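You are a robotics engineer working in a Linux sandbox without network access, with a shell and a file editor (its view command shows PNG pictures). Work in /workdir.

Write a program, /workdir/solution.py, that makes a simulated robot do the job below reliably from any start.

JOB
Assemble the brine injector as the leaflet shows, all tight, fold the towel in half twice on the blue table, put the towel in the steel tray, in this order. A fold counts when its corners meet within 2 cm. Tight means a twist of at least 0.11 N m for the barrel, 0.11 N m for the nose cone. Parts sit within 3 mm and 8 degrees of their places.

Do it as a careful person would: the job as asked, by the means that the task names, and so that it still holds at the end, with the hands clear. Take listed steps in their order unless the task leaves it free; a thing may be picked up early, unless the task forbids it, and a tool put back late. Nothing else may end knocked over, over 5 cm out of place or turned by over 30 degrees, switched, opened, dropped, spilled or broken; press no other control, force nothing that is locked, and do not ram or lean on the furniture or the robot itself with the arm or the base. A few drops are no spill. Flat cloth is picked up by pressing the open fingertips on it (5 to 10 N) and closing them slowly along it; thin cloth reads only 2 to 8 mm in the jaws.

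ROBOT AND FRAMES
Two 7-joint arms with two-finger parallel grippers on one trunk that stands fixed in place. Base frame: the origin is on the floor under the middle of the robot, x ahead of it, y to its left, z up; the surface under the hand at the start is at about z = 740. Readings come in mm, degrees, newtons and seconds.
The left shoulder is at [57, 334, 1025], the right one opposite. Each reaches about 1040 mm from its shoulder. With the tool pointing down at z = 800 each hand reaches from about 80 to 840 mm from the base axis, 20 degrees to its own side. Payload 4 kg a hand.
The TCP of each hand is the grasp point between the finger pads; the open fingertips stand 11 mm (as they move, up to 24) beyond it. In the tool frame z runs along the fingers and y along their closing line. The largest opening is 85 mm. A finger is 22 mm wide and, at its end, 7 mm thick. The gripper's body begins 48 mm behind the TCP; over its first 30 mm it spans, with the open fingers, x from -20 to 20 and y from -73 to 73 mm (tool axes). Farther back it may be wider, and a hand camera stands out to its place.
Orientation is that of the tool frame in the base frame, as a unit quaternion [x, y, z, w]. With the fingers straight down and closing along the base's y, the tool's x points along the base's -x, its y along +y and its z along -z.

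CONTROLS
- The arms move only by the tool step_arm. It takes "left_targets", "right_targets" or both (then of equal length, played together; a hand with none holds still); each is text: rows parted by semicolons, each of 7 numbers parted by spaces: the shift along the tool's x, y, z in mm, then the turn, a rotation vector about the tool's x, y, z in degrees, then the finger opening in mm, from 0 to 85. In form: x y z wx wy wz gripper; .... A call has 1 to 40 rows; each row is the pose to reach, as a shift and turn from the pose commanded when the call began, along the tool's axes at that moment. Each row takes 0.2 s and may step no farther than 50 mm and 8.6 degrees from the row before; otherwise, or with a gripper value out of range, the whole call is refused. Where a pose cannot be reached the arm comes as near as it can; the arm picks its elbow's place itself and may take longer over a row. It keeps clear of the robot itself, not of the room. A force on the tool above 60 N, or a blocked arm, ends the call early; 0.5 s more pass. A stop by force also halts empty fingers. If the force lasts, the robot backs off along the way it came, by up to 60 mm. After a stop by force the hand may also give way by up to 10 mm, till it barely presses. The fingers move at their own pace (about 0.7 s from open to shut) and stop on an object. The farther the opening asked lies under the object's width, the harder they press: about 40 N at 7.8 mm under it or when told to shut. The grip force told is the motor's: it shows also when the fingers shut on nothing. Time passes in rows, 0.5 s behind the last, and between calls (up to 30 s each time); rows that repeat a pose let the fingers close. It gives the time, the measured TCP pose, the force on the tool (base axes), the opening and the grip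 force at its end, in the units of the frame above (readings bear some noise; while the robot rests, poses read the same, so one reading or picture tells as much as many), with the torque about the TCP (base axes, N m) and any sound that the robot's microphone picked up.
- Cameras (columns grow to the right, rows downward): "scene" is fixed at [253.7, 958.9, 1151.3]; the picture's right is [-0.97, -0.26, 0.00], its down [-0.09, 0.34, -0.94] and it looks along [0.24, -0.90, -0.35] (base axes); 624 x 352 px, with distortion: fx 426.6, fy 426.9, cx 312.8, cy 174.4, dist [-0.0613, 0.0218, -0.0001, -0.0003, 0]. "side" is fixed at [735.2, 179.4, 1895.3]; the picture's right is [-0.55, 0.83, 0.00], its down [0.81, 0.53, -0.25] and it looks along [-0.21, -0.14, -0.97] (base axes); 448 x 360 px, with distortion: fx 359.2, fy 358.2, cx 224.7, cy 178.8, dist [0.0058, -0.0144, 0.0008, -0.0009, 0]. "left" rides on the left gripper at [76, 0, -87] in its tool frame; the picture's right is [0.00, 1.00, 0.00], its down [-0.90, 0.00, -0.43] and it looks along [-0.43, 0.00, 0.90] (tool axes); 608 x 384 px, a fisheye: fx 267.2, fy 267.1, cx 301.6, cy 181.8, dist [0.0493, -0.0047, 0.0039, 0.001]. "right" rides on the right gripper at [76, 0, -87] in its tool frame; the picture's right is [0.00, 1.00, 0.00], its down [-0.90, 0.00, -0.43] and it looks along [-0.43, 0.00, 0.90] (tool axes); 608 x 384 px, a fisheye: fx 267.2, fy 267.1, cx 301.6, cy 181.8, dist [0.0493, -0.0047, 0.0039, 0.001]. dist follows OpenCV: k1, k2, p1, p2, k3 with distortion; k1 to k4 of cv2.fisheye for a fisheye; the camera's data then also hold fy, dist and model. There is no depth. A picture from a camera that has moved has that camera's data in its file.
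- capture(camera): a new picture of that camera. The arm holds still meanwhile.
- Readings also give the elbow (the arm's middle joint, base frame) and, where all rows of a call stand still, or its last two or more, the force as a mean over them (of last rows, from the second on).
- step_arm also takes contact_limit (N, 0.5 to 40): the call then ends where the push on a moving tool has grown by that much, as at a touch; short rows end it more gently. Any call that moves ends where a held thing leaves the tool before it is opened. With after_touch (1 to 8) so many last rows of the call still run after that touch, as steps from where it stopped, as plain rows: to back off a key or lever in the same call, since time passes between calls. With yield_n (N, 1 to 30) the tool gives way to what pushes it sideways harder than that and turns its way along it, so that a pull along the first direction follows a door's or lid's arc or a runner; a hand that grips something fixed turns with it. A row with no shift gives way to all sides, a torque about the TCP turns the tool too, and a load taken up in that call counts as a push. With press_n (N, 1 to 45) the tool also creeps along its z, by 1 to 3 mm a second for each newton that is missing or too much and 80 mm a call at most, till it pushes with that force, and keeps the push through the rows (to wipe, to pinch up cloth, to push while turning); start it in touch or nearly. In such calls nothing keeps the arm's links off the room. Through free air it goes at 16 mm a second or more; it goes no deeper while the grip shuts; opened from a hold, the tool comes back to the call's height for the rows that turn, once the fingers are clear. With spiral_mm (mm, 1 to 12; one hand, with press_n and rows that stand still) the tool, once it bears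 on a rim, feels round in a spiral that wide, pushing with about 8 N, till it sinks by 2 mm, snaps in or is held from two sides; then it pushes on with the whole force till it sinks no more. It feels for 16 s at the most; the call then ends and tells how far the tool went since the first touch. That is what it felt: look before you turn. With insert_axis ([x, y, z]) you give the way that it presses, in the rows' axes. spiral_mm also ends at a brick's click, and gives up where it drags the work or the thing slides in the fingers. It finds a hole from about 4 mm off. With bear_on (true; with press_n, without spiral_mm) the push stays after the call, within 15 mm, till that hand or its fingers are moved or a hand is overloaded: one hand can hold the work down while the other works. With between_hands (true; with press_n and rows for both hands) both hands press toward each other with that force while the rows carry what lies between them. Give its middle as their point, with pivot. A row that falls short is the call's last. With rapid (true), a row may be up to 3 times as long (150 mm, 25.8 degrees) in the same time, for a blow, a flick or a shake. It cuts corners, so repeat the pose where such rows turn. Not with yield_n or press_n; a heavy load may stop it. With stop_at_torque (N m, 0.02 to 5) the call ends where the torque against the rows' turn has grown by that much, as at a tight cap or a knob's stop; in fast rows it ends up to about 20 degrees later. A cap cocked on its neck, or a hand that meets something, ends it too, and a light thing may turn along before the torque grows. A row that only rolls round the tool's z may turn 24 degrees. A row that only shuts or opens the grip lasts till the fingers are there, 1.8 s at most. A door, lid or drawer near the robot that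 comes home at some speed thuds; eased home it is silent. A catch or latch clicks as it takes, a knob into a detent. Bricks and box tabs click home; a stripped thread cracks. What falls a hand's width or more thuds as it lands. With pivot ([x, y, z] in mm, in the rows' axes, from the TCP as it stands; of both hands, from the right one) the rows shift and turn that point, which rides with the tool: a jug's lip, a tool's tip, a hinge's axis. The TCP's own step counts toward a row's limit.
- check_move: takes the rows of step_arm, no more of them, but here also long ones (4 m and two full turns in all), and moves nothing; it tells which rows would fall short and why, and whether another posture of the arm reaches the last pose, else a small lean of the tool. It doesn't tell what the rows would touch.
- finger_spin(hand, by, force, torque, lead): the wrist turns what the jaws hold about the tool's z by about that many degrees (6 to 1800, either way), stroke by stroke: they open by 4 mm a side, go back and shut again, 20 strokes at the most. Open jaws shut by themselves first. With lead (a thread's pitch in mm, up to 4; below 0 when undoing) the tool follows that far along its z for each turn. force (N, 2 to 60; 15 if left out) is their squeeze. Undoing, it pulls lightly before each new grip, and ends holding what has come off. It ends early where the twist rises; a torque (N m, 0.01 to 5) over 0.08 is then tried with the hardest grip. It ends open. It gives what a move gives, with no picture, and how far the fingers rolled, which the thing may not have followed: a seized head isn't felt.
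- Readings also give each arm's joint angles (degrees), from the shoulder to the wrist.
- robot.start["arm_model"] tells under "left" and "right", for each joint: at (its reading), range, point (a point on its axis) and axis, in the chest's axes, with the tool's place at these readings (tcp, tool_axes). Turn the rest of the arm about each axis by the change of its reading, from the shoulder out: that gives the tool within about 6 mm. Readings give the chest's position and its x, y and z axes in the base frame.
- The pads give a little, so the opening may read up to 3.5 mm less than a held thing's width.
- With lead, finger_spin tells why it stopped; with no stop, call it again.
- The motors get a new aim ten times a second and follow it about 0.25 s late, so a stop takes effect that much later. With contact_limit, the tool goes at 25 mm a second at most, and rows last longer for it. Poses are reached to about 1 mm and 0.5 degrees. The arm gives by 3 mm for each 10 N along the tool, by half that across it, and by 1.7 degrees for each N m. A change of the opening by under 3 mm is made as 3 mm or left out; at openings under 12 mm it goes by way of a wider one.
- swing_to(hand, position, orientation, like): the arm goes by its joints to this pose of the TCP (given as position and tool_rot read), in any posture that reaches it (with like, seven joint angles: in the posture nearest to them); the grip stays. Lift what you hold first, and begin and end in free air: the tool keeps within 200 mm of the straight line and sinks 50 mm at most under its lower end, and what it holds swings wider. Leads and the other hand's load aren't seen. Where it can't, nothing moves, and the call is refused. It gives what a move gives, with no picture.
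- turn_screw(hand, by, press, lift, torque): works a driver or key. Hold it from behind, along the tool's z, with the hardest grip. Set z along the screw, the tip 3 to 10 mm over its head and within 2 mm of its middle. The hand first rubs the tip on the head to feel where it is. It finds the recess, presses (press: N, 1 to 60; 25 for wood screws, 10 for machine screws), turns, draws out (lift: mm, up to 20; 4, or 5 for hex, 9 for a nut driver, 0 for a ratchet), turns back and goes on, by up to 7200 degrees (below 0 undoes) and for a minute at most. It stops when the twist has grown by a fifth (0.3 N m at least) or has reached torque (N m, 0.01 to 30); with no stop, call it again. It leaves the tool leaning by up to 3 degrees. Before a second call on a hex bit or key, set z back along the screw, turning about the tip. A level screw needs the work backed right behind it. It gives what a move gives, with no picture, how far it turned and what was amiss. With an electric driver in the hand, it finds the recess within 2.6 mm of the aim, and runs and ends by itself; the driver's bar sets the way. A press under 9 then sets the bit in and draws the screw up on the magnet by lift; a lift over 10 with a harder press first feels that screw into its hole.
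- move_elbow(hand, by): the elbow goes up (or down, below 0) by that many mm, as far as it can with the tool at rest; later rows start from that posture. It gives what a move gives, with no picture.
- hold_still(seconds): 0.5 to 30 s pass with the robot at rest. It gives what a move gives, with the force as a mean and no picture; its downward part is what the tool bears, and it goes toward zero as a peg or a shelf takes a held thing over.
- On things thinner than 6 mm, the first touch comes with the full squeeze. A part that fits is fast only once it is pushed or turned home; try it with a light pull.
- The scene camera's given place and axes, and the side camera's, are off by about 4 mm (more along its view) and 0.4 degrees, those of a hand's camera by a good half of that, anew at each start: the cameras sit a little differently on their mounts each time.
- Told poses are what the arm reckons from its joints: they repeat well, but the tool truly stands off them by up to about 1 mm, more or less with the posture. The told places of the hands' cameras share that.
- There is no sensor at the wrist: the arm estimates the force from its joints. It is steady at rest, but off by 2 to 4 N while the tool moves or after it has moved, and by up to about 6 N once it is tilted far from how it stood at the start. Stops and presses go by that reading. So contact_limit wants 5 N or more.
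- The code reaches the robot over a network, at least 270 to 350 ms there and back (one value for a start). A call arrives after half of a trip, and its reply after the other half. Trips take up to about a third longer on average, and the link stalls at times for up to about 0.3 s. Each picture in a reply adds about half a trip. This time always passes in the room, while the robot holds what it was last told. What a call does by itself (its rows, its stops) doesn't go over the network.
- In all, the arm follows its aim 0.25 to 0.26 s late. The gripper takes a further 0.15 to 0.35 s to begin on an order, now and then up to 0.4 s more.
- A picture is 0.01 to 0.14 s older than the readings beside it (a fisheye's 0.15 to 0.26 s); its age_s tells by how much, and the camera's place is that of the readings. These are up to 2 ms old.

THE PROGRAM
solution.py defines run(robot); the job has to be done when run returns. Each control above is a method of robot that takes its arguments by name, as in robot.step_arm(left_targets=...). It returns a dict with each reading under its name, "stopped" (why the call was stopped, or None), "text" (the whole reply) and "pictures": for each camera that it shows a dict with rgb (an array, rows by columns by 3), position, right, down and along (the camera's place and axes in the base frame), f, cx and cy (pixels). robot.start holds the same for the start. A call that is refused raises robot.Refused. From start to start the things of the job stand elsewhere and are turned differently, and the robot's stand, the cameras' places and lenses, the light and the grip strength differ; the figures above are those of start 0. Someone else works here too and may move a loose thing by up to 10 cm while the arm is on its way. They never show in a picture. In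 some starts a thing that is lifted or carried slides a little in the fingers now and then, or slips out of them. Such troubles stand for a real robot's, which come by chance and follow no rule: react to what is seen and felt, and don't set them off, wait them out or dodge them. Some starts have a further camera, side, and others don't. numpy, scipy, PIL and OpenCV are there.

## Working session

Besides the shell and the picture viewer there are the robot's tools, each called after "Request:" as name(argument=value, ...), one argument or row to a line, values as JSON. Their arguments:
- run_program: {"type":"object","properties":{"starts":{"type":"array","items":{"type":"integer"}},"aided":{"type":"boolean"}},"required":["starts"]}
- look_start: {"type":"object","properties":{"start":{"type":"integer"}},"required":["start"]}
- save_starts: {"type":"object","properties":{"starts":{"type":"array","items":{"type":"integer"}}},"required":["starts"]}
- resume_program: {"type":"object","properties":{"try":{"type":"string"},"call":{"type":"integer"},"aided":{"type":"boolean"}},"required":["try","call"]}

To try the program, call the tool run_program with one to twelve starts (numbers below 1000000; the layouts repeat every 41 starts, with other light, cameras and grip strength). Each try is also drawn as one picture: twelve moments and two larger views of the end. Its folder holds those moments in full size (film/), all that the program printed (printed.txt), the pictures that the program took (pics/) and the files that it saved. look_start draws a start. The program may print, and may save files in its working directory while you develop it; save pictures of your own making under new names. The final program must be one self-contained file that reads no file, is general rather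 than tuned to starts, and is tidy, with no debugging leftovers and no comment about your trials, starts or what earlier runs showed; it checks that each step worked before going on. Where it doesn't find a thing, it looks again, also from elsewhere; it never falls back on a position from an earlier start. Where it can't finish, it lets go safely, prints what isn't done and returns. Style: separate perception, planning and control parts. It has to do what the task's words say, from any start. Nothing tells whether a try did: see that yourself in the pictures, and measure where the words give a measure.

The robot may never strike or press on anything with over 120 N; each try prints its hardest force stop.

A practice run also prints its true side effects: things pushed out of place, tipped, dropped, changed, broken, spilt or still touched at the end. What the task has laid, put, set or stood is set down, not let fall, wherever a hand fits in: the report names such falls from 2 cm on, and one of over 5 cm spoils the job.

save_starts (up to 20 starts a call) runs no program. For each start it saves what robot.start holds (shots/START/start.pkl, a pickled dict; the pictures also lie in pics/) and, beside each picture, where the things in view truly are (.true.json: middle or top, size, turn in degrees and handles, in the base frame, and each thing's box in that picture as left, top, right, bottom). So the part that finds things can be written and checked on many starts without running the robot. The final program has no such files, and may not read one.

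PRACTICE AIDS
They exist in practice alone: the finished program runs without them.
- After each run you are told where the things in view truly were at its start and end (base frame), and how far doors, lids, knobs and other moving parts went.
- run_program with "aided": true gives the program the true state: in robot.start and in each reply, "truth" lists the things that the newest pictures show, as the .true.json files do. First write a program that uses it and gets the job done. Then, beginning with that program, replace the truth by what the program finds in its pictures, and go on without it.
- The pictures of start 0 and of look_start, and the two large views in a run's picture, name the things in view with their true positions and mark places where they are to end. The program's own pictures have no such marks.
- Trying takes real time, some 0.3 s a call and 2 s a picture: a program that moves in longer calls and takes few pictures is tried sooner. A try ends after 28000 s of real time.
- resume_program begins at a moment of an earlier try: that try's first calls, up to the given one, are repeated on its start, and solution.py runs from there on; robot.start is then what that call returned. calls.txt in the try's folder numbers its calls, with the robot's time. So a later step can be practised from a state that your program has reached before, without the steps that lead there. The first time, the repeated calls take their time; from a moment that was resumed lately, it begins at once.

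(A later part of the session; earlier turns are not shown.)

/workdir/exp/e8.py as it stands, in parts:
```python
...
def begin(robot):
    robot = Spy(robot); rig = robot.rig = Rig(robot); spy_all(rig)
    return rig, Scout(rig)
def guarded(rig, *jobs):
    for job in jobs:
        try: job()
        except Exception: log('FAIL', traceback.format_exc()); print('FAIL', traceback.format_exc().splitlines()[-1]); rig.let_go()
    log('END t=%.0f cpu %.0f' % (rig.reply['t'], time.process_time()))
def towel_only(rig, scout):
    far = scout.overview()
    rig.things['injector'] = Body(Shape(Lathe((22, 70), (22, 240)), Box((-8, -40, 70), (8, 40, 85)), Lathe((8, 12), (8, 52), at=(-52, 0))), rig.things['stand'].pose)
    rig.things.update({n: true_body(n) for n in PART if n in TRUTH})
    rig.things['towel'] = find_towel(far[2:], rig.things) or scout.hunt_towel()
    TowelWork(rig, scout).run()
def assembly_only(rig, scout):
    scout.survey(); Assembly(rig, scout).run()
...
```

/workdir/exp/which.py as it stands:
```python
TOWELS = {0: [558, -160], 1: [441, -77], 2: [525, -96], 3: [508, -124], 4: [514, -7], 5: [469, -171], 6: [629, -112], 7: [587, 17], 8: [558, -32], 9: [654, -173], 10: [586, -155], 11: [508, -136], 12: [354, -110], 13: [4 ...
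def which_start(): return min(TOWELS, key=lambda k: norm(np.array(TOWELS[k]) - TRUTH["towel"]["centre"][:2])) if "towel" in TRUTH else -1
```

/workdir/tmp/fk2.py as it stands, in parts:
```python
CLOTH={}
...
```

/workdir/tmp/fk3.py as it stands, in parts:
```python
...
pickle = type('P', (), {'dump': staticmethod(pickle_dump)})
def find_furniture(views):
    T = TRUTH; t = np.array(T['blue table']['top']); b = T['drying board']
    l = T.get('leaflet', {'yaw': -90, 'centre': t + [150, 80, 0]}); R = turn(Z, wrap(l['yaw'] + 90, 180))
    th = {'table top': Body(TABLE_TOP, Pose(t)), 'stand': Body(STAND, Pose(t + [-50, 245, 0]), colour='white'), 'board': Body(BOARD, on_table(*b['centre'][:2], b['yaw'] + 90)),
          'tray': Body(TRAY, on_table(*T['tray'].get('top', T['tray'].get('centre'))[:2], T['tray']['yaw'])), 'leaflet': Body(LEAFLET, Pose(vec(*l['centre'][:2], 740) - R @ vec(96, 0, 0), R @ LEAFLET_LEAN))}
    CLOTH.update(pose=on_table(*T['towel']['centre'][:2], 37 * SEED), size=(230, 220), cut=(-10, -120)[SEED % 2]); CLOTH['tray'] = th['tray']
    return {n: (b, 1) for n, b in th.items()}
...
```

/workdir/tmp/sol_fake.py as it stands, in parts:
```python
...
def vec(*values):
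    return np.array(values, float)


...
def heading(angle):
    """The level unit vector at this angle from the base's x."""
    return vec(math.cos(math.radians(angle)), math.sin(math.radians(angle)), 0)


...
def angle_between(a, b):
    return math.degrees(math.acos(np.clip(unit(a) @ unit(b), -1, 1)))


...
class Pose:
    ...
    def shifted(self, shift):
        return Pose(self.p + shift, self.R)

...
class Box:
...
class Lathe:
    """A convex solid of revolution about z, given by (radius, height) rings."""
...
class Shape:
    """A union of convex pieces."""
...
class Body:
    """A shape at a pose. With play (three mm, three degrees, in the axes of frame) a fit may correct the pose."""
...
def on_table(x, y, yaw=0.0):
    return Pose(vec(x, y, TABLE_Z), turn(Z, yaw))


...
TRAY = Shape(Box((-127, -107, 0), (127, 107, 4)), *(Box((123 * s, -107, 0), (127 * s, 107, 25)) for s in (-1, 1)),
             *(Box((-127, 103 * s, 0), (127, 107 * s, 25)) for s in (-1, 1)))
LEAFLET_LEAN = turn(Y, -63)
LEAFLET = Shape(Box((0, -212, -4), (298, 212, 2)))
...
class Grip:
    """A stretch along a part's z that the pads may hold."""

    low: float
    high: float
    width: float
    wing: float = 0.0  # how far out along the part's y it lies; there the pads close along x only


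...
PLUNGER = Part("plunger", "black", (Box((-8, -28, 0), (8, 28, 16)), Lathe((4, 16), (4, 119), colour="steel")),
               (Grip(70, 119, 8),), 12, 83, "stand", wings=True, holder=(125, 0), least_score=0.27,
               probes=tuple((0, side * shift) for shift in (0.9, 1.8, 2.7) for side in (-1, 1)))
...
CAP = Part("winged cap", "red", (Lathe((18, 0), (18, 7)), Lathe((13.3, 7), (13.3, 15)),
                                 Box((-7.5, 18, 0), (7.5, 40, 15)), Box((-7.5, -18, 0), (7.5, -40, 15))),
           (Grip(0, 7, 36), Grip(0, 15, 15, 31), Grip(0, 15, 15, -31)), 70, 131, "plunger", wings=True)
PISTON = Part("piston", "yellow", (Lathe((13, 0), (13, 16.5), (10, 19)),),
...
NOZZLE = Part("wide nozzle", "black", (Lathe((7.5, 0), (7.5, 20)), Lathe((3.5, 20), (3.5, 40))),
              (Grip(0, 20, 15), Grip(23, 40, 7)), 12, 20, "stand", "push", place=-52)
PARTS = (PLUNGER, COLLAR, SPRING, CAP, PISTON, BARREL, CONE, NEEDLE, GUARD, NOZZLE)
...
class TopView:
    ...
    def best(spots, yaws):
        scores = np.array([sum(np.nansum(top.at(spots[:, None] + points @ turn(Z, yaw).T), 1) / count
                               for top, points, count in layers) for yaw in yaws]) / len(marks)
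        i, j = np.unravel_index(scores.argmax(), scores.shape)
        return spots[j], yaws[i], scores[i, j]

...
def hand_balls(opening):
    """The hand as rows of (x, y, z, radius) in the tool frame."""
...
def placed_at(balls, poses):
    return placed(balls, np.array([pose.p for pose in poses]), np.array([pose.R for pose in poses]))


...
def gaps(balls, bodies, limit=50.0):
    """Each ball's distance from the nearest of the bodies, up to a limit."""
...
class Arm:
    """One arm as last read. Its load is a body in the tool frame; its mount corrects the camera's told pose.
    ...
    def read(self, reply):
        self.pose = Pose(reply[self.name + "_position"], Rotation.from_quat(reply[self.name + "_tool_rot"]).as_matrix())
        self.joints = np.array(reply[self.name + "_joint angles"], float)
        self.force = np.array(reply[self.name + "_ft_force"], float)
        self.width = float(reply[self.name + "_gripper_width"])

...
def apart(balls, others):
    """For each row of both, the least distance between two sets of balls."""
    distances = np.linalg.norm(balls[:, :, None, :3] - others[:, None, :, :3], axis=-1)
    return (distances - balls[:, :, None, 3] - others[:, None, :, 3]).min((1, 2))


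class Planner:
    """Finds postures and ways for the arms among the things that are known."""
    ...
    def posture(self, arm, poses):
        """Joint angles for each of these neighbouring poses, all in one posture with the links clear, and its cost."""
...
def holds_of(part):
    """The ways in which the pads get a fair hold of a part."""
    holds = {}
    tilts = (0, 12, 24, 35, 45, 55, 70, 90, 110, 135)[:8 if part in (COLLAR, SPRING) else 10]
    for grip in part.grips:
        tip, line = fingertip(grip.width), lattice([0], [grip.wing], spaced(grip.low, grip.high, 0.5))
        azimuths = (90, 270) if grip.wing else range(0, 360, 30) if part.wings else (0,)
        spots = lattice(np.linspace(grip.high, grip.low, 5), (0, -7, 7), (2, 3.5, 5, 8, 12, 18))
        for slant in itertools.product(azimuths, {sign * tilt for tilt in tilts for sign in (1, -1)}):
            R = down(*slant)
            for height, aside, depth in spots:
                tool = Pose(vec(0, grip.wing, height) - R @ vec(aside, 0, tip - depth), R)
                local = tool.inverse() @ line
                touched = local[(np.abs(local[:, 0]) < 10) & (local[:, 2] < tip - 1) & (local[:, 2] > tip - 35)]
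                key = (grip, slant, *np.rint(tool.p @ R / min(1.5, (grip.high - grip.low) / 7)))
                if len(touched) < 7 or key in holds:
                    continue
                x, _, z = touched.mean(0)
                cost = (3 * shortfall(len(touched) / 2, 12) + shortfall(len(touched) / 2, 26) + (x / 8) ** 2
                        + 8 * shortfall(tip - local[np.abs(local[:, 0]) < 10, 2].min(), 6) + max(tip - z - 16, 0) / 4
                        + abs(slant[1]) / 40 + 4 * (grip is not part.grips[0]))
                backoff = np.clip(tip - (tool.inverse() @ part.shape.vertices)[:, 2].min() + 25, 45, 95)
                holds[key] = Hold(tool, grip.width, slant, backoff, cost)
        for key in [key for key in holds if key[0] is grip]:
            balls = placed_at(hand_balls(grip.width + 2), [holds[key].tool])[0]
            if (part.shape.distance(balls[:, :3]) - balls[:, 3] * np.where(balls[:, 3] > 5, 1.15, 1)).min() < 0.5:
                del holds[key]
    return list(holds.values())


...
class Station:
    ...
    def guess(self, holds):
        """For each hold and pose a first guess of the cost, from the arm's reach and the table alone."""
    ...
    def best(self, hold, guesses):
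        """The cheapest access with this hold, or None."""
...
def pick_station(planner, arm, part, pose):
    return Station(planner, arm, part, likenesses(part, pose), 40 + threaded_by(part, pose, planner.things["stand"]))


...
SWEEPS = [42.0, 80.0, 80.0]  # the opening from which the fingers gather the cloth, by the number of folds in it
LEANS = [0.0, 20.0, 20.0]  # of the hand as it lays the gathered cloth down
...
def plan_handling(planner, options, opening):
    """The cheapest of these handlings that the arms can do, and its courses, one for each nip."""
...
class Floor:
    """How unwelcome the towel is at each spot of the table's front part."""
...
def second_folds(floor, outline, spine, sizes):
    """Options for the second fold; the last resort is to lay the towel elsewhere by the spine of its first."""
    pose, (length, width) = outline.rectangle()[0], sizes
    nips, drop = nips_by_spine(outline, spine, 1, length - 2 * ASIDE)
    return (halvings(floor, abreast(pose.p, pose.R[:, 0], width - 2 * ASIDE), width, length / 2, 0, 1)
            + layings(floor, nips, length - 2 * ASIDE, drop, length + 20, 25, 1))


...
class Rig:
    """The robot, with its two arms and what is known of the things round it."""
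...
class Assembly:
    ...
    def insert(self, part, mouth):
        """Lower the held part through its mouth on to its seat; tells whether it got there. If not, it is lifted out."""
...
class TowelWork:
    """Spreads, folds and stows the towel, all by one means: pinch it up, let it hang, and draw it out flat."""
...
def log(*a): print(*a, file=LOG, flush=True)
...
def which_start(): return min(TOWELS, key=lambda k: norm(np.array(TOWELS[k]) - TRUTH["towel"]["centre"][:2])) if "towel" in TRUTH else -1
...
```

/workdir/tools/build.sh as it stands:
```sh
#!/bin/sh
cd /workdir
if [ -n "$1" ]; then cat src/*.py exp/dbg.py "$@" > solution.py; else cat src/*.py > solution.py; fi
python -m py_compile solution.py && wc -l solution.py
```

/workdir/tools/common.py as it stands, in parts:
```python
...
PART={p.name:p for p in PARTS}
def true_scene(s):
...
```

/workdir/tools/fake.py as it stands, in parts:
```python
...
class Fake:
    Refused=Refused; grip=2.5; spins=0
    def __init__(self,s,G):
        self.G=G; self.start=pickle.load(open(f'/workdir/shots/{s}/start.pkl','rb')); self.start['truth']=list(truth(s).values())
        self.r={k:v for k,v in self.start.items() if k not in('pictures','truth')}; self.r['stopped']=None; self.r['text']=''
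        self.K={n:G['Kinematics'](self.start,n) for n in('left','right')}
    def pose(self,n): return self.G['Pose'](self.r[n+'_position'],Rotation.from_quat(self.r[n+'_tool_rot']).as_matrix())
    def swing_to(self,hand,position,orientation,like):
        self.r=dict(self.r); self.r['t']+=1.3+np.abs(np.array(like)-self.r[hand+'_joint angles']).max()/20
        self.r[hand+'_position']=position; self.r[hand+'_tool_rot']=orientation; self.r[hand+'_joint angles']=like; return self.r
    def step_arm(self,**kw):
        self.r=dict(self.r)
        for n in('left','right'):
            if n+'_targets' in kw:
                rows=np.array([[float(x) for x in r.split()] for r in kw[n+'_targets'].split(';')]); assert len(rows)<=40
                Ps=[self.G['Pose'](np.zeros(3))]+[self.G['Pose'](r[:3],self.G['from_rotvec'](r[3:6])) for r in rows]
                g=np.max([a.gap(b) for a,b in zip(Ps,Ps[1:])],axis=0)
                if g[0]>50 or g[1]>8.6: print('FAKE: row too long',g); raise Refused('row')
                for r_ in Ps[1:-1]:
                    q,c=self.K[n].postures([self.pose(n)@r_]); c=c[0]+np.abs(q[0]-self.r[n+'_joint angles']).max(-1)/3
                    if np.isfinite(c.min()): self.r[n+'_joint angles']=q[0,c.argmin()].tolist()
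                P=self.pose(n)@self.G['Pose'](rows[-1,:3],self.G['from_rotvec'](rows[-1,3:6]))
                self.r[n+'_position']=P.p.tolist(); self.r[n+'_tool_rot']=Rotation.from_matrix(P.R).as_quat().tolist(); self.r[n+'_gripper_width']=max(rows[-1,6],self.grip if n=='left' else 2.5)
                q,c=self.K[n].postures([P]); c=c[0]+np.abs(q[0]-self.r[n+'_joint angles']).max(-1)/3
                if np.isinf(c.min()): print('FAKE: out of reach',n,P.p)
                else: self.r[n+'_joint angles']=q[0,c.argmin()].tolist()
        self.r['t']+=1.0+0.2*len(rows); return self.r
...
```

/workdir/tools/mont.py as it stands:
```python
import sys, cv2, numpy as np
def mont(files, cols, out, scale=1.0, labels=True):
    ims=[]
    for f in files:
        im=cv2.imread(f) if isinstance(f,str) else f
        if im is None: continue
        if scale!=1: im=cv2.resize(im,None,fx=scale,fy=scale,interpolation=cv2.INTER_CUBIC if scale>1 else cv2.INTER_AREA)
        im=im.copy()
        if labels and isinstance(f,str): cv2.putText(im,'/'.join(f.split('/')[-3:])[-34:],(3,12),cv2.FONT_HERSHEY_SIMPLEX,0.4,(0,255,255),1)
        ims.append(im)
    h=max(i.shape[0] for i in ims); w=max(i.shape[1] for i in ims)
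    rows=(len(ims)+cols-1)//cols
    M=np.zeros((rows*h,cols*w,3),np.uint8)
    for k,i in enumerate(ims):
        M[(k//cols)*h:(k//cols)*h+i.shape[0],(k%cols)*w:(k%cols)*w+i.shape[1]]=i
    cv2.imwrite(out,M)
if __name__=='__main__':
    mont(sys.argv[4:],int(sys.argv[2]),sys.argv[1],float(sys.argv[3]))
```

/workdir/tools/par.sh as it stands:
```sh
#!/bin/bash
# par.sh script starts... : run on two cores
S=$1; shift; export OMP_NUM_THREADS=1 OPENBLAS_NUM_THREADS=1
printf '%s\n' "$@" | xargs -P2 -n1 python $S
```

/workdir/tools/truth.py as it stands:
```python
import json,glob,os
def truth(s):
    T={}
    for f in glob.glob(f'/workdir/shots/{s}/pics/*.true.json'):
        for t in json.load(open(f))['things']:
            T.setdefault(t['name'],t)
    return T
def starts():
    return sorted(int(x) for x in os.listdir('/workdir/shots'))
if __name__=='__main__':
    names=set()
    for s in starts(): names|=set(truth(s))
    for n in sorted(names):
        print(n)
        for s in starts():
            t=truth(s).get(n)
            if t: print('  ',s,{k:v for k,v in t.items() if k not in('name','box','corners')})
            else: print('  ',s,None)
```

View /workdir/tmp/a.png

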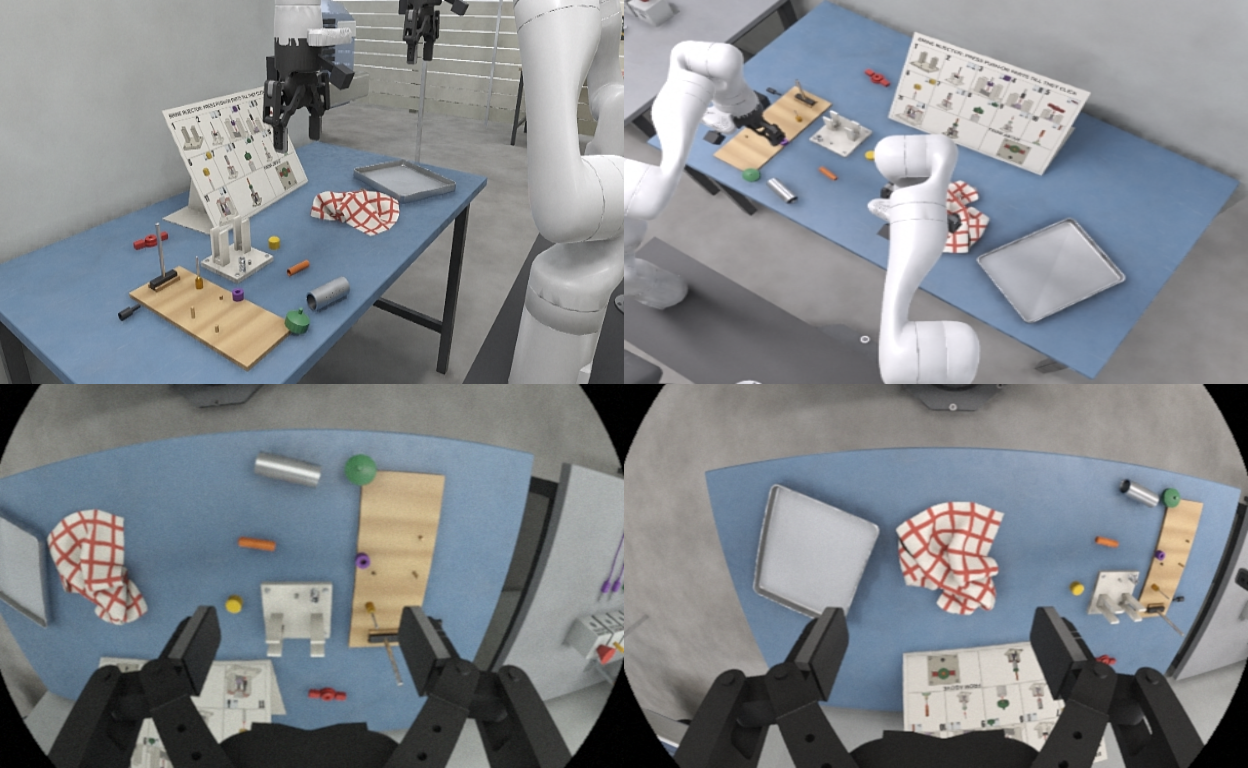

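```bash
cd /workdir && sed -i "s/'centre': t + \[150, 80, 0\]/'centre': t + [130, 10, 0]/" tmp/fk3.py && cat >> tmp/fk3.py <<'EOF'
_pinch = TowelWork.pinch
def pinch(self, *a): self.rig.robot.robot.grip = self.rig.robot.robot.cloth = 2.2 + 1.3 * len(self.folds); return _pinch(self, *a)
TowelWork.pinch = pinch
_handle2 = TowelWork.handle
def handle(self, options, outline):
    r = _handle2(self, options, outline)
    if r and len(self.folds) == 2: CLOTH.update(pose=Pose(CLOTH['tray'].pose.p * [1, 1, 0] + [0, 0, 740], CLOTH['pose'].R))
    return r
TowelWork.handle = handle
EOF
sed -i "s/self.grip if n=='left' else 2.5/self.grip if n=='left' else self.cloth/; s/grip=2.5; spins=0/grip=cloth=2.5; spins=0/" tools/fake.py
tools/build.sh exp/e8.py exp/which.py tmp/fk3.py && cp solution.py tmp/sol_fake.py && time SOL=/workdir/tmp/sol_fake.py tools/par.sh tools/fake.py 28 35 32 9 2>&1 | cut -c1-300; grep -E "^(LOOK|PLAN|PRINT|DRAW|TRAY)" tmp/fake/28/log.txt | cut -c1-200 | head -30;  grep -E "^(=====|STEP)" tmp/fake/28/log.txt | cut -c1-200 | head -30
```

```text
3140 solution.py
35 sim 781 cpu 37.6 swings 8 []
32 sim 708 cpu 42.3 swings 0 []
9 sim 791 cpu 33.8 swings 14 []
At the winged cap: no hand can get at the winged cap
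At the winged cap: no hand can get at the winged cap
At the winged cap: no hand can get at the winged cap
At the winged cap: no hand can get at the winged cap
At the winged cap: no hand can get at the winged cap
At the winged cap: no hand can get at the winged cap
At the winged cap: no hand can get at the winged cap
At the winged cap: no hand can get at the winged cap
At the winged cap: no hand can get at the winged cap
At the winged cap: no hand can get at the winged cap
At the winged cap: no hand can get at the winged cap
At the winged cap: no hand can get at the winged cap
At the winged cap: no hand can get at the winged cap
At the winged cap: no hand can get at the winged cap
FAIL Failure: the winged cap could not be fitted
28 sim 399 cpu 161.1 swings 7 ['PRINT At the winged cap: no hand can get at the winged cap', 'PRINT At the winged cap: no hand can get at the winged cap', 'PRINT At the winged cap: no hand can get at the winged cap', 'PRINT At the winged cap: no hand can get at the winged cap', 'PRINT At the winged 
PRINT At the winged cap: no hand can get at the winged cap
PRINT At the winged cap: no hand can get at the winged cap
PRINT At the winged cap: no hand can get at the winged cap
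PRINT At the winged cap: no hand can get at the winged cap
PRINT At the winged cap: no hand can get at the winged cap
PRINT At the winged cap: no hand can get at the winged cap
PRINT At the winged cap: no hand can get at the winged cap
PRINT At the winged cap: no hand can get at the winged cap
PRINT At the winged cap: no hand can get at the winged cap
PRINT At the winged cap: no hand can get at the winged cap
PRINT At the winged cap: no hand can get at the winged cap
PRINT At the winged cap: no hand can get at the winged cap
PRINT At the winged cap: no hand can get at the winged cap
PRINT At the winged cap: no hand can get at the winged cap
PRINT FAIL Failure: the winged cap could not be fitted
LOOK t=267 folds 0 area 0.22 rect 129 119 0.46 weaves [(6, [3, 3], [[0.5, 0.1], [0.4, 0.0]])] own [[610, 25, 4], [701, -47, 9], [596, -97, 48], [494, 43, 2]] open 0.31 top 61.0 gaps [116, 117, 122, 13
PLAN 2.2s optcost 37.0 fold [] span 102 drop 345 lean 0 front -44 way 0 [('right', 2.7, [473.0, -50.0, 766.0], 14), ('left', 1.0, [549.0, 29.0, 764.0], 0)]
DRAW 2 True [2.2, 2.2]
DRAW 3 True [2.2, 2.2]
DRAW 5 True [2.2, 2.2]
LOOK t=302 folds 0 area 0.99 rect 350 290 1.00 weaves [(56, [8, 7], [[0.0, 0.4], [1.0, 1.0]])] own [[610, 25, 4], [701, -47, 9], [596, -97, 48], [494, 43, 2]] open 0.31 top 61.0 gaps [116, 117, 122, 1
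PLAN 0.1s optcost -5.0 fold [290. 175.] span 245 drop 154 lean 0 front 0 way 0 [('right', 0.4, [563.0, -89.0, 764.0], 0), ('left', 0.2, [562.0, 156.0, 764.0], 0)]
DRAW 2 True [2.2, 2.2]
DRAW 3 True [2.2, 2.2]
DRAW 5 True [2.2, 2.2]
LOOK t=328 folds 1 area 0.51 rect 295 178 1.00 weaves [(25, [7, 4], [[0.6, 0.0], [0.9, 0.8]])] own [[610, 25, 4], [701, -47, 9], [596, -97, 48], [494, 43, 2]] open 0.31 top 61.0 gaps [116, 117, 122, 1
PLAN 0.2s optcost 0.0 fold [175. 145.] span 130 drop 105 lean 0 front 90 way 90 [('left', 0.5, [622.0, 33.0, 764.0], 0), ('right', 2.6, [481.0, 33.0, 767.0], 26)]
DRAW 2 True [3.5, 3.5]
DRAW 3 True [3.5, 3.5]
DRAW 5 True [3.5, 3.5]
===== return spring aside t=18
STEP cpu 2.9 left return spring aside (0, 0) hold [ 0.   0.  30.6] costs [0.  0.  0.8] open 26.5 26.5 pick z [ 0.  0. -1.] place z [ 0.  0. -1.]
===== plunger seat t=48
STEP cpu 2.9 left plunger seat (240, 0) hold [  0.    0.  115.6] costs [0. 0. 0.] open 21.0 21.0 pick z [ 0.  0. -1.] place z [ 0.  0. -1.]
===== dose collar seat t=93
STEP cpu 0.5 left dose collar seat (0, -12) hold [ 4.3  0.  27.5] costs [0.8 1.5 4.1] open 34.0 34.0 pick z [-0.   0.2 -1. ] place z [-0.  -0.2 -1. ]
===== return spring seat t=153
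STEP cpu 0.8 left return spring seat (0, 12) hold [-4.1  0.  40.2] costs [0.6 0.  2.6] open 26.5 26.5 pick z [ 0.1  0.1 -1. ] place z [-0.  -0.2 -1. ]
===== winged cap seat t=207
STEP cpu 8.8 None
STEP cpu 4.7 None
STEP cpu 5.0 None
STEP cpu 4.6 None
STEP cpu 5.1 None
STEP cpu 4.7 None
STEP cpu 4.9 None
STEP cpu 4.6 None
STEP cpu 5.0 None
STEP cpu 4.7 None
STEP cpu 4.9 None
STEP cpu 4.2 None
STEP cpu 4.5 None
STEP cpu 4.1 None
STEP cpu 4.4 None
STEP cpu 4.2 None
STEP cpu 4.5 None
STEP cpu 4.2 None
STEP cpu 4.4 None
STEP cpu 4.2 None
STEP cpu 4.5 None
real	2m41.547s
user	4m27.660s
sys	0m3.119s
```

```bash
cd /workdir && cat > tmp/c28.py <<'EOF'
import sys; sys.path.insert(0,'tools')
from common import *
import pickle
start=pickle.load(open('shots/28/start.pkl','rb')); arms=[Arm(start,'left'),Arm(start,'right')]
th=true_scene(28); t=th['table top'].pose.p; R=np.eye(3)
th['leaflet']=Body(LEAFLET,Pose(vec(t[0]+130,t[1]+10,740)-R@vec(96,0,0),R@LEAFLET_LEAN)); th['towel']=Body(Shape(Box((-100,-100,0),(100,100,60))),on_table(600,-41))
pl=Planner(arms,th); K=arms[0].kinematics; print(K.upper,K.fore,K.hand,K.shoulder)
st=pick_station(pl,arms[0],CAP,th[CAP.name].pose); H=holds_of(CAP); g=st.guess(H)
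print(len(H),np.isfinite(g).any(1).sum(), sorted({h.slant for h in H if h.width>30}))
print({k:v.round(1).tolist() for k,v in st.guesses.items() if np.isfinite(v).any()})
for h,gg in zip(H,g):
    if np.isfinite(gg).any(): print(h.slant,h.width,h.cost,gg,st.best(h,gg) is not None)
EOF
python tmp/c28.py | cut -c1-900 | head -30
```

```text
420.8862197791701 314.4286723567047 309.50016155084637 [  60.27  329.99 1024.8 ]
7346 14 [(60, -135), (60, -110), (60, -55), (60, -45), (60, -35), (60, -24), (60, -12), (60, 0), (60, 12), (60, 24), (60, 35), (60, 45), (60, 55), (60, 110), (60, 135), (90, -135), (90, -110), (90, -90), (90, -70), (90, -55), (90, -45), (90, -35), (90, -24), (90, -12), (90, 0), (90, 12), (90, 24), (90, 35), (90, 45), (90, 55), (90, 70), (90, 90), (90, 110), (90, 135), (120, -135), (120, -110), (120, -55), (120, -45), (120, -35), (120, -24), (120, -12), (120, 0), (120, 12), (120, 24), (120, 35), (120, 45), (120, 55), (120, 110), (120, 135), (240, -135), (240, -110), (240, -55), (240, -45), (240, -35), (240, -24), (240, -12), (240, 0), (240, 12), (240, 24), (240, 35), (240, 45), (240, 55), (240, 110), (240, 135), (270, -135), (270, -110), (270, -90), (270, -70), (270, -55), (270, -45), (270, -35), (270, -24), (270, -12), (270, 0), (270, 12), (270, 24), (270, 35), (270, 45), (270, 55), (270
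{(60, 55): [0.0, inf], (60, -55): [inf, 0.0], (240, 55): [inf, 0.0], (240, -55): [0.0, inf], (60, 45): [0.0, inf], (60, -45): [inf, 0.0], (240, 45): [inf, 0.0], (240, -45): [0.0, inf], (60, 35): [0.1, inf], (60, -35): [inf, 0.1], (240, 35): [inf, 0.1], (240, -35): [0.1, inf], (60, 24): [8.0, inf], (60, -24): [inf, 8.0], (240, 24): [inf, 8.0], (240, -24): [8.0, inf]}
(60, 35) 36 5.483383575112396 [0.07  inf] False
(60, 45) 36 5.623438649506143 [ 0. inf] False
(60, 45) 36 5.802487814673429 [ 0. inf] False
(60, -55) 36 5.924514075919852 [inf  0.] False
(60, -45) 36 5.623438649506143 [inf  0.] False
(60, -45) 36 5.802487814673429 [inf  0.] False
(60, -35) 36 5.483383575112396 [ inf 0.07] False
(240, 35) 36 5.48338357511239 [ inf 0.07] False
(240, 45) 36 5.623438649506136 [inf  0.] False
(240, 45) 36 5.8024878146734125 [inf  0.] False
(240, -55) 36 5.924514075919844 [ 0. inf] False
(240, -45) 36 5.623438649506136 [ 0. inf] False
(240, -45) 36 5.8024878146734125 [ 0. inf] False
(240, -35) 36 5.48338357511239 [0.07  inf] False
```

```bash
cd /workdir && cat >> tmp/c28.py <<'EOF'
print()
for h,gg in zip(H,g):
    if np.isfinite(gg).any():
        T=st.poses[gg.argmin()]@h.tool; b=placed_at(hand_balls(h.width),[T]); b2=placed_at(hand_balls(h.width+6),[T])
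        print(h.slant,T.R[:,2].round(2),{k:round(gaps(b,[v]).min(),1) for k,v in th.items() if k not in('table top',CAP.name) and gaps(b,[v]).min()<20}, round(gaps(b2,[th['table']]).min(),1), pl.posture(arms[0],[T,T@Pose(-h.backoff*Z),T.shifted(40*Z)])[1])
EOF
python tmp/c28.py | cut -c1-900 | tail -14
```

```text
(60, 35) [ 0.37  0.44 -0.82] {'table': np.float64(1.8), 'leaflet': np.float64(-24.6)} 2.5 0.10336240003266915
(60, 45) [ 0.45  0.54 -0.71] {'table': np.float64(1.7), 'leaflet': np.float64(-37.2)} 2.2 0.0
(60, 45) [ 0.45  0.54 -0.71] {'table': np.float64(1.0), 'leaflet': np.float64(-38.0)} 1.5 0.0
(60, -55) [ 0.53  0.63 -0.57] {'table': np.float64(1.7), 'leaflet': np.float64(-44.5)} 2.2 0.0
(60, -45) [ 0.45  0.54 -0.71] {'table': np.float64(1.7), 'leaflet': np.float64(-37.2)} 2.2 0.0
(60, -45) [ 0.45  0.54 -0.71] {'table': np.float64(1.0), 'leaflet': np.float64(-38.0)} 1.5 0.0
(60, -35) [ 0.37  0.44 -0.82] {'table': np.float64(1.8), 'leaflet': np.float64(-24.6)} 2.5 0.10336240003266915
(240, 35) [ 0.37  0.44 -0.82] {'table': np.float64(1.8), 'leaflet': np.float64(-24.6)} 2.5 0.10336240003266915
(240, 45) [ 0.45  0.54 -0.71] {'table': np.float64(1.7), 'leaflet': np.float64(-37.2)} 2.2 0.0
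(240, 45) [ 0.45  0.54 -0.71] {'table': np.float64(1.0), 'leaflet': np.float64(-38.0)} 1.5 0.0
(240, -55) [ 0.53  0.63 -0.57] {'table': np.float64(1.7), 'leaflet': np.float64(-44.5)} 2.2 0.0
(240, -45) [ 0.45  0.54 -0.71] {'table': np.float64(1.7), 'leaflet': np.float64(-37.2)} 2.2 0.0
(240, -45) [ 0.45  0.54 -0.71] {'table': np.float64(1.0), 'leaflet': np.float64(-38.0)} 1.5 0.0
(240, -35) [ 0.37  0.44 -0.82] {'table': np.float64(1.8), 'leaflet': np.float64(-24.6)} 2.5 0.10336240003266915
```

```bash
cd /workdir && python - <<'EOF'
def sub(f, a, b, n=1):
    s = open(f).read(); assert s.count(a) >= 1, (f, a); open(f, 'w').write(s.replace(a, b, n))
f='src/c_things.py'
sub(f, '''    wing: float = 0.0  # how far out along the part's y it lies; there the pads close along x only
''', '''    azimuths: tuple = (0,)  # of the closing line, from the part's y
    wing: float = 0.0  # how far out along the part's y it lies
    cost: float = 0.0
''')
sub(f, "(Grip(70, 119, 8),)", "(Grip(70, 119, 8, tuple(range(0, 360, 30))),)")
sub(f, "(Grip(0, 7, 36), Grip(0, 15, 15, 31), Grip(0, 15, 15, -31)), 70, 131, \"plunger\", wings=True)",
 "(Grip(0, 7, 36, (60, 90, 120, 240, 270, 300)), *(Grip(0, 15, 15, (90, 270), wing, 4) for wing in (31, -31)),\n            Grip(0, 15, 80, (0, 180), cost=12)), 70, 131, \"plunger\", wings=True)")
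sub(f, "Grip(23, 40, 7))", "Grip(23, 40, 7, cost=4))")
f='src/h_plan2.py'
sub(f, "        azimuths = (90, 270) if grip.wing else range(0, 360, 30) if part.wings else (0,)\n", "")
sub(f, "itertools.product(azimuths, ", "itertools.product(grip.azimuths, ")
sub(f, "+ 4 * (grip is not part.grips[0]))", "+ grip.cost)")
EOF
cat > exp/e11.py <<'EOF'
class TimeUp(BaseException): pass
def cap_time(rig, limit):
    old = Rig.call
    def call(self, *a, **k):
        if self.reply['t'] > limit: raise TimeUp()
        return old(self, *a, **k)
    Rig.call = call
VARIANTS = {2: (80, 10, 20, 80, 10, 20, 80), 5: (70, 10, 0, 66, 10, 0, 32), 7: (85, 14, 20, 80, 10, -15, 80), 12: (80, 7, 0, 80, 7, 0, 80),
            16: (70, 14, 20, 66, 14, 20, 32), 19: (85, 10, 0, 85, 10, 20, 32), 4: (80, 10, 20, 80, 10, 0, 80), 8: (60, 10, 20, 56, 10, 20, 80)}
def run(robot):
    global HANG
    rig, scout = begin(robot); s = which_start(); log('START', s, time.time())
    try:
        if s in VARIANTS:
            HANG = True; cap_time(rig, 500); v = VARIANTS[s]; log('VARIANT', v)
            SWEEPS[1:] = v[0], v[3]; TowelWork.PRESSES[1:] = v[1], v[4]; LEANS[1:] = v[2], v[5]; TowelWork.RELEASES[2] = v[6]
            guarded(rig, lambda: towel_only(rig, scout))
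        else:
            cap_time(rig, 1080)
            guarded(rig, lambda: assembly_only(rig, scout))
    except TimeUp:
        log('TIMEUP'); print('time up')
EOF
tools/build.sh exp/e8.py exp/which.py tmp/fk3.py && cp solution.py tmp/sol_fake.py && time SOL=/workdir/tmp/sol_fake.py tools/par.sh tools/fake.py 28 2 2>&1 | cut -c1-300 | tail; grep -E "^(=====|STEP)" tmp/fake/28/log.txt | cut -c1-200 | head -30;  grep -E "^(LOOK|PLAN|PRINT|TRAY)" tmp/fake/2/log.txt | cut -c1-200 | head -30
```

```text
3142 solution.py
2 sim 777 cpu 41.7 swings 14 []
28 sim 809 cpu 67.4 swings 16 []
===== return spring aside t=18
STEP cpu 2.6 left return spring aside (0, 0) hold [ 0.   0.  30.6] costs [0.  0.  0.8] open 26.5 26.5 pick z [ 0.  0. -1.] place z [ 0.  0. -1.]
===== plunger seat t=48
STEP cpu 2.6 left plunger seat (240, 0) hold [  0.    0.  115.6] costs [0. 0. 0.] open 21.0 21.0 pick z [ 0.  0. -1.] place z [ 0.  0. -1.]
===== dose collar seat t=93
STEP cpu 0.4 left dose collar seat (0, -12) hold [ 4.3  0.  27.5] costs [0.8 1.5 4.1] open 34.0 34.0 pick z [-0.   0.2 -1. ] place z [-0.  -0.2 -1. ]
===== return spring seat t=153
STEP cpu 0.7 left return spring seat (0, 12) hold [-4.1  0.  40.2] costs [0.6 0.  2.6] open 26.5 26.5 pick z [ 0.1  0.1 -1. ] place z [-0.  -0.2 -1. ]
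===== winged cap seat t=207
STEP cpu 25.4 left winged cap seat (180, -35) hold [-0.6  0.  24.3] costs [15.3  0.1  3.5] open 85.0 85.0 pick z [ 0.6 -0.1 -0.8] place z [ 0.6 -0.  -0.8]
===== piston seat t=272
STEP cpu 0.3 left piston seat (0, 0) hold [ 0.   0.  28.6] costs [0.4 0.1 0. ] open 39.0 39.0 pick z [ 0.  0. -1.] place z [ 0.  0. -1.]
===== barrel seat t=314
STEP cpu 0.6 left barrel seat (0, 35) hold [-10.6   0.   55.2] costs [1.1 0.1 1.3] open 46.0 46.0 pick z [-0.2 -0.8 -0.6] place z [ 0.6  0.1 -0.8]
===== nose cone seat t=440
STEP cpu 0.4 left nose cone seat (0, -12) hold [ 4.   0.  26.5] costs [0.7 0.9 1. ] open 54.0 54.0 pick z [-0.2  0.1 -1. ] place z [ 0.2 -0.  -1. ]
===== needle seat t=552
STEP cpu 0.5 left needle seat (0, 0) hold [ 0.   0.  30.1] costs [0.4 0.  1.3] open 27.0 27.0 pick z [ 0.  0. -1.] place z [ 0.  0. -1.]
===== needle guard seat t=585
STEP cpu 0.6 left needle guard seat (0, 24) hold [-15.6   0.   56.4] costs [2.4 1.5 0.6] open 27.0 27.0 pick z [ 0.2  0.9 -0.4] place z [ 0.4  0.1 -0.9]
===== wide nozzle seat t=630
STEP cpu 0.7 left wide nozzle seat (0, -70) hold [21.2  0.  22.7] costs [3.7 1.7 2.2] open 28.0 28.0 pick z [-0.   0.3 -0.9] place z [ 0.8 -0.5 -0.3]
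LOOK t=646 folds 0 area 0.22 rect 137 100 0.44 weaves [(6, [3, 3], [[0.5, 0.1], [0.0, 0.4]])] own [[520, -44, 2], [625, -146, 3], [541, -140, 55], [400, -54, 3]] open 0.27 top 58.0 gaps [98, 111, 120,
PLAN 1.9s optcost 43.4 fold [] span 0 drop 405 lean 0 front 119 way 90 [('right', 0.7, [581.0, -202.0, 764.0], 0)]
LOOK t=677 folds 0 area 0.93 rect 350 276 1.00 weaves [(56, [8, 7], [[1.0, 1.0], [0.0, 1.0]])] own [[520, -44, 2], [625, -146, 3], [541, -140, 55], [400, -54, 3]] open 0.27 top 58.0 gaps [98, 111, 120
PLAN 2.6s optcost 4.1 fold [290. 175.] span 245 drop 154 lean 0 front 90 way 90 [('right', 1.2, [587.0, -116.0, 764.0], 0), ('left', 0.5, [341.0, -116.0, 764.0], 0)]
LOOK t=709 folds 1 area 0.51 rect 295 178 1.00 weaves [(25, [7, 4], [[0.0, 0.6], [0.9, 0.8]])] own [[520, -44, 2], [625, -146, 3], [541, -140, 55], [400, -54, 3]] open 0.27 top 58.0 gaps [98, 111, 120
PLAN 1.5s optcost 0.0 fold [175. 145.] span 130 drop 105 lean 0 front 0 way 0 [('right', 0.1, [488.0, -116.0, 764.0], 0), ('left', 3.5, [488.0, 26.0, 767.0], 26)]
TRAY [ 520. -422.  740.] -103 1.00 [520.0, -422.0, 744.0]
LOOK t=747 folds 2 area 0.26 rect 180 148 1.00 weaves [(12, [4, 3], [[0.5, 0.0], [0.6, 0.6]])] own [[520, -44, 2], [625, -146, 3], [541, -140, 55], [400, -54, 3]] open 0.27 top 58.0 gaps [98, 111, 120
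PLAN 0.1s optcost 1.3 fold [] span 0 drop 66 lean 0 front 0 way 77 [('right', 2.4, [512.0, -98.0, 764.0], 0)]
TRAY [ 520. -422.  740.] -103 1.00 [520.0, -422.0, 744.0]
LOOK t=777 folds 2 area 0.24 rect 179 147 1.00 weaves [(12, [4, 3], [[0.0, 0.5], [0.6, 0.6]])] own [[520, -44, 2], [625, -146, 3], [541, -140, 55], [400, -54, 3]] open 0.27 top 58.0 gaps [98, 111, 120
real	1m7.874s
user	1m46.597s
sys	0m1.759s
```

```bash
cd /workdir && cat > tmp/nf.py <<'EOF'
import sys; sys.path.insert(0,'tools')
from common import *
import pickle,time
for s in (2,5,12,16,4,9):
    start=pickle.load(open(f'shots/{s}/start.pkl','rb')); arms=[Arm(start,'left'),Arm(start,'right')]
    th=true_scene(s); t=th['table top'].pose.p; R=np.eye(3)
    T=truth(s)
    if 'tray' not in th: b=T['steel tray']; th['tray']=Body(TRAY,on_table(*b['centre'][:2],b['yaw']))
    th.setdefault('leaflet',Body(LEAFLET,Pose(vec(t[0]+130,t[1]+10,740)-R@vec(96,0,0),R@LEAFLET_LEAN)))
    th={k:v for k,v in th.items() if k not in PART}; fl=Floor(th)
    th['injector'] = Body(Shape(Lathe((22, 70), (22, 240))), th['stand'].pose)
    for yaw in (0,45,90):
      for L,W in ((350,145),(290,175)):
        class O:
            def rectangle(self): return on_table(*fl.home[:2],yaw),L+7,W+7,1
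        th['towel']=Body(Shape(Box((-L/2,-W/2,0),(L/2,W/2,45))),on_table(*fl.home[:2],yaw))
        o,c=plan_handling(Planner(arms,th),second_folds(fl,O(),heading(yaw+90),(L,W)),80)
        print(s,fl.home[:2].round(),yaw,L,o and (o.folded,round(o.cost,1),[(k.arm.name,round(k.cost,1),round(angle_between(k.poses[1].R[:,2],-Z))) for k in c], round(apart(c[0].bulk,c[1].bulk).min())))
EOF
python tmp/nf.py | sed 's/np.float64//g'
```

```text
2 [488. -99.] 0 350 ((145, 175.0), (0.1), [('right', (1.8), 0), ('left', (2.7), 14)], 51)
2 [488. -99.] 0 290 ((175, 145.0), (0.0), [('right', (2.8), 14), ('left', (1.5), 14)], 48)
2 [488. -99.] 45 350 ((145, 175.0), (1.2), [('right', (1.5), 0), ('left', (1.7), 14)], 50)
2 [488. -99.] 45 290 ((175, 145.0), (0.8), [('left', (1.5), 14), ('right', (1.5), 0)], 47)
2 [488. -99.] 90 350 ((145, 175.0), (0.0), [('left', (1.5), 14), ('right', (1.2), 0)], 15)
2 [488. -99.] 90 290 ((175, 145.0), (-0.0), [('left', (1.5), 14), ('right', (1.2), 0)], 36)
5 [ 394. -143.] 0 350 ((145, 175.0), (0.1), [('right', (3.0), 0), ('left', (3.0), 14)], 51)
5 [ 394. -143.] 0 290 ((175, 145.0), (1.4), [('right', (3.7), 26), ('left', (0.8), 0)], 42)
5 [ 394. -143.] 45 350 ((145, 175.0), (1.1), [('right', (2.4), 14), ('left', (0.8), 0)], 34)
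5 [ 394. -143.] 45 290 ((175, 145.0), (1.1), [('left', (0.6), 0), ('right', (2.3), 14)], 39)
5 [ 394. -143.] 90 350 ((145, 175.0), (1.4), [('right', (1.4), 0), ('left', (2.0), 14)], 30)
5 [ 394. -143.] 90 290 ((175, 145.0), (0.0), [('right', (0.3), 0), ('left', (1.9), 14)], 19)
12 [ 380. -141.] 0 350 ((145, 175.0), (0.0), [('right', (3.3), 0), ('left', (3.0), 14)], 51)
12 [ 380. -141.] 0 290 ((175, 145.0), (1.4), [('right', (4.1), 26), ('left', (0.8), 0)], 42)
12 [ 380. -141.] 45 350 ((145, 175.0), (1.1), [('right', (2.4), 14), ('left', (0.7), 0)], 34)
12 [ 380. -141.] 45 290 ((175, 145.0), (1.1), [('right', (2.4), 14), ('left', (0.7), 0)], 68)
12 [ 380. -141.] 90 350 ((145, 175.0), (1.4), [('right', (1.6), 0), ('left', (2.0), 14)], 32)
12 [ 380. -141.] 90 290 ((175, 145.0), (-0.0), [('right', (0.3), 0), ('left', (1.9), 14)], 19)
16 [450.  -5.] 0 350 ((145, 175.0), (0.0), [('right', (2.9), 14), ('left', (0.5), 0)], 51)
16 [450.  -5.] 0 290 ((175, 145.0), (-0.0), [('right', (2.9), 14), ('left', (0.5), 0)], 81)
16 [450.  -5.] 45 350 ((145, 175.0), (0.8), [('right', (2.5), 14), ('left', (1.1), 0)], 44)
16 [450.  -5.] 45 290 ((175, 145.0), (0.7), [('right', (2.6), 14), ('left', (1.1), 0)], 72)
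16 [450.  -5.] 90 350 ((145, 175.0), (0.0), [('left', (0.7), 0), ('right', (1.4), 14)], 24)
16 [450.  -5.] 90 290 ((175, 145.0), (-0.0), [('left', (0.7), 0), ('right', (1.6), 14)], 53)
4 [444. -61.] 0 350 ((145, 175.0), (0.1), [('right', (1.9), 0), ('left', (1.5), 14)], 51)
4 [444. -61.] 0 290 ((175, 145.0), (0.0), [('right', (1.9), 0), ('left', (1.6), 14)], 81)
4 [444. -61.] 45 350 ((145, 175.0), (0.8), [('right', (1.6), 0), ('left', (2.2), 14)], 44)
4 [444. -61.] 45 290 ((175, 145.0), (1.1), [('right', (1.2), 14), ('left', (2.1), 14)], 47)
4 [444. -61.] 90 350 ((145, 175.0), (0.0), [('left', (1.4), 0), ('right', (1.9), 14)], 31)
4 [444. -61.] 90 290 ((175, 145.0), (0.0), [('left', (0.6), 0), ('right', (2.2), 14)], 58)
9 [588. -99.] 0 350 ((145, 175.0), (1.6), [('right', (1.4), 14), ('left', (3.8), 26)], 48)
9 [588. -99.] 0 290 ((175, 145.0), (0.2), [('left', (3.9), 26), ('right', (0.6), 0)], 46)
9 [588. -99.] 45 350 ((145, 175.0), (0.8), [('left', (2.5), 26), ('right', (1.8), 0)], 35)
9 [588. -99.] 45 290 ((175, 145.0), (0.8), [('right', (0.5), 0), ('left', (2.4), 26)], 37)
9 [588. -99.] 90 350 ((145, 175.0), (0.0), [('left', (2.4), 26), ('right', (1.6), 0)], 26)
9 [588. -99.] 90 290 ((175, 145.0), (0.0), [('right', (0.4), 0), ('left', (2.4), 26)], 46)
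```

```bash
cd /workdir && sed -i 's/cap_time(rig, 500)/cap_time(rig, 540)/; s/cap_time(rig, 1080)/cap_time(rig, 1130)/' exp/e11.py && tools/build.sh exp/e8.py exp/which.py exp/e11.py
```

```text
3121 solution.py
```

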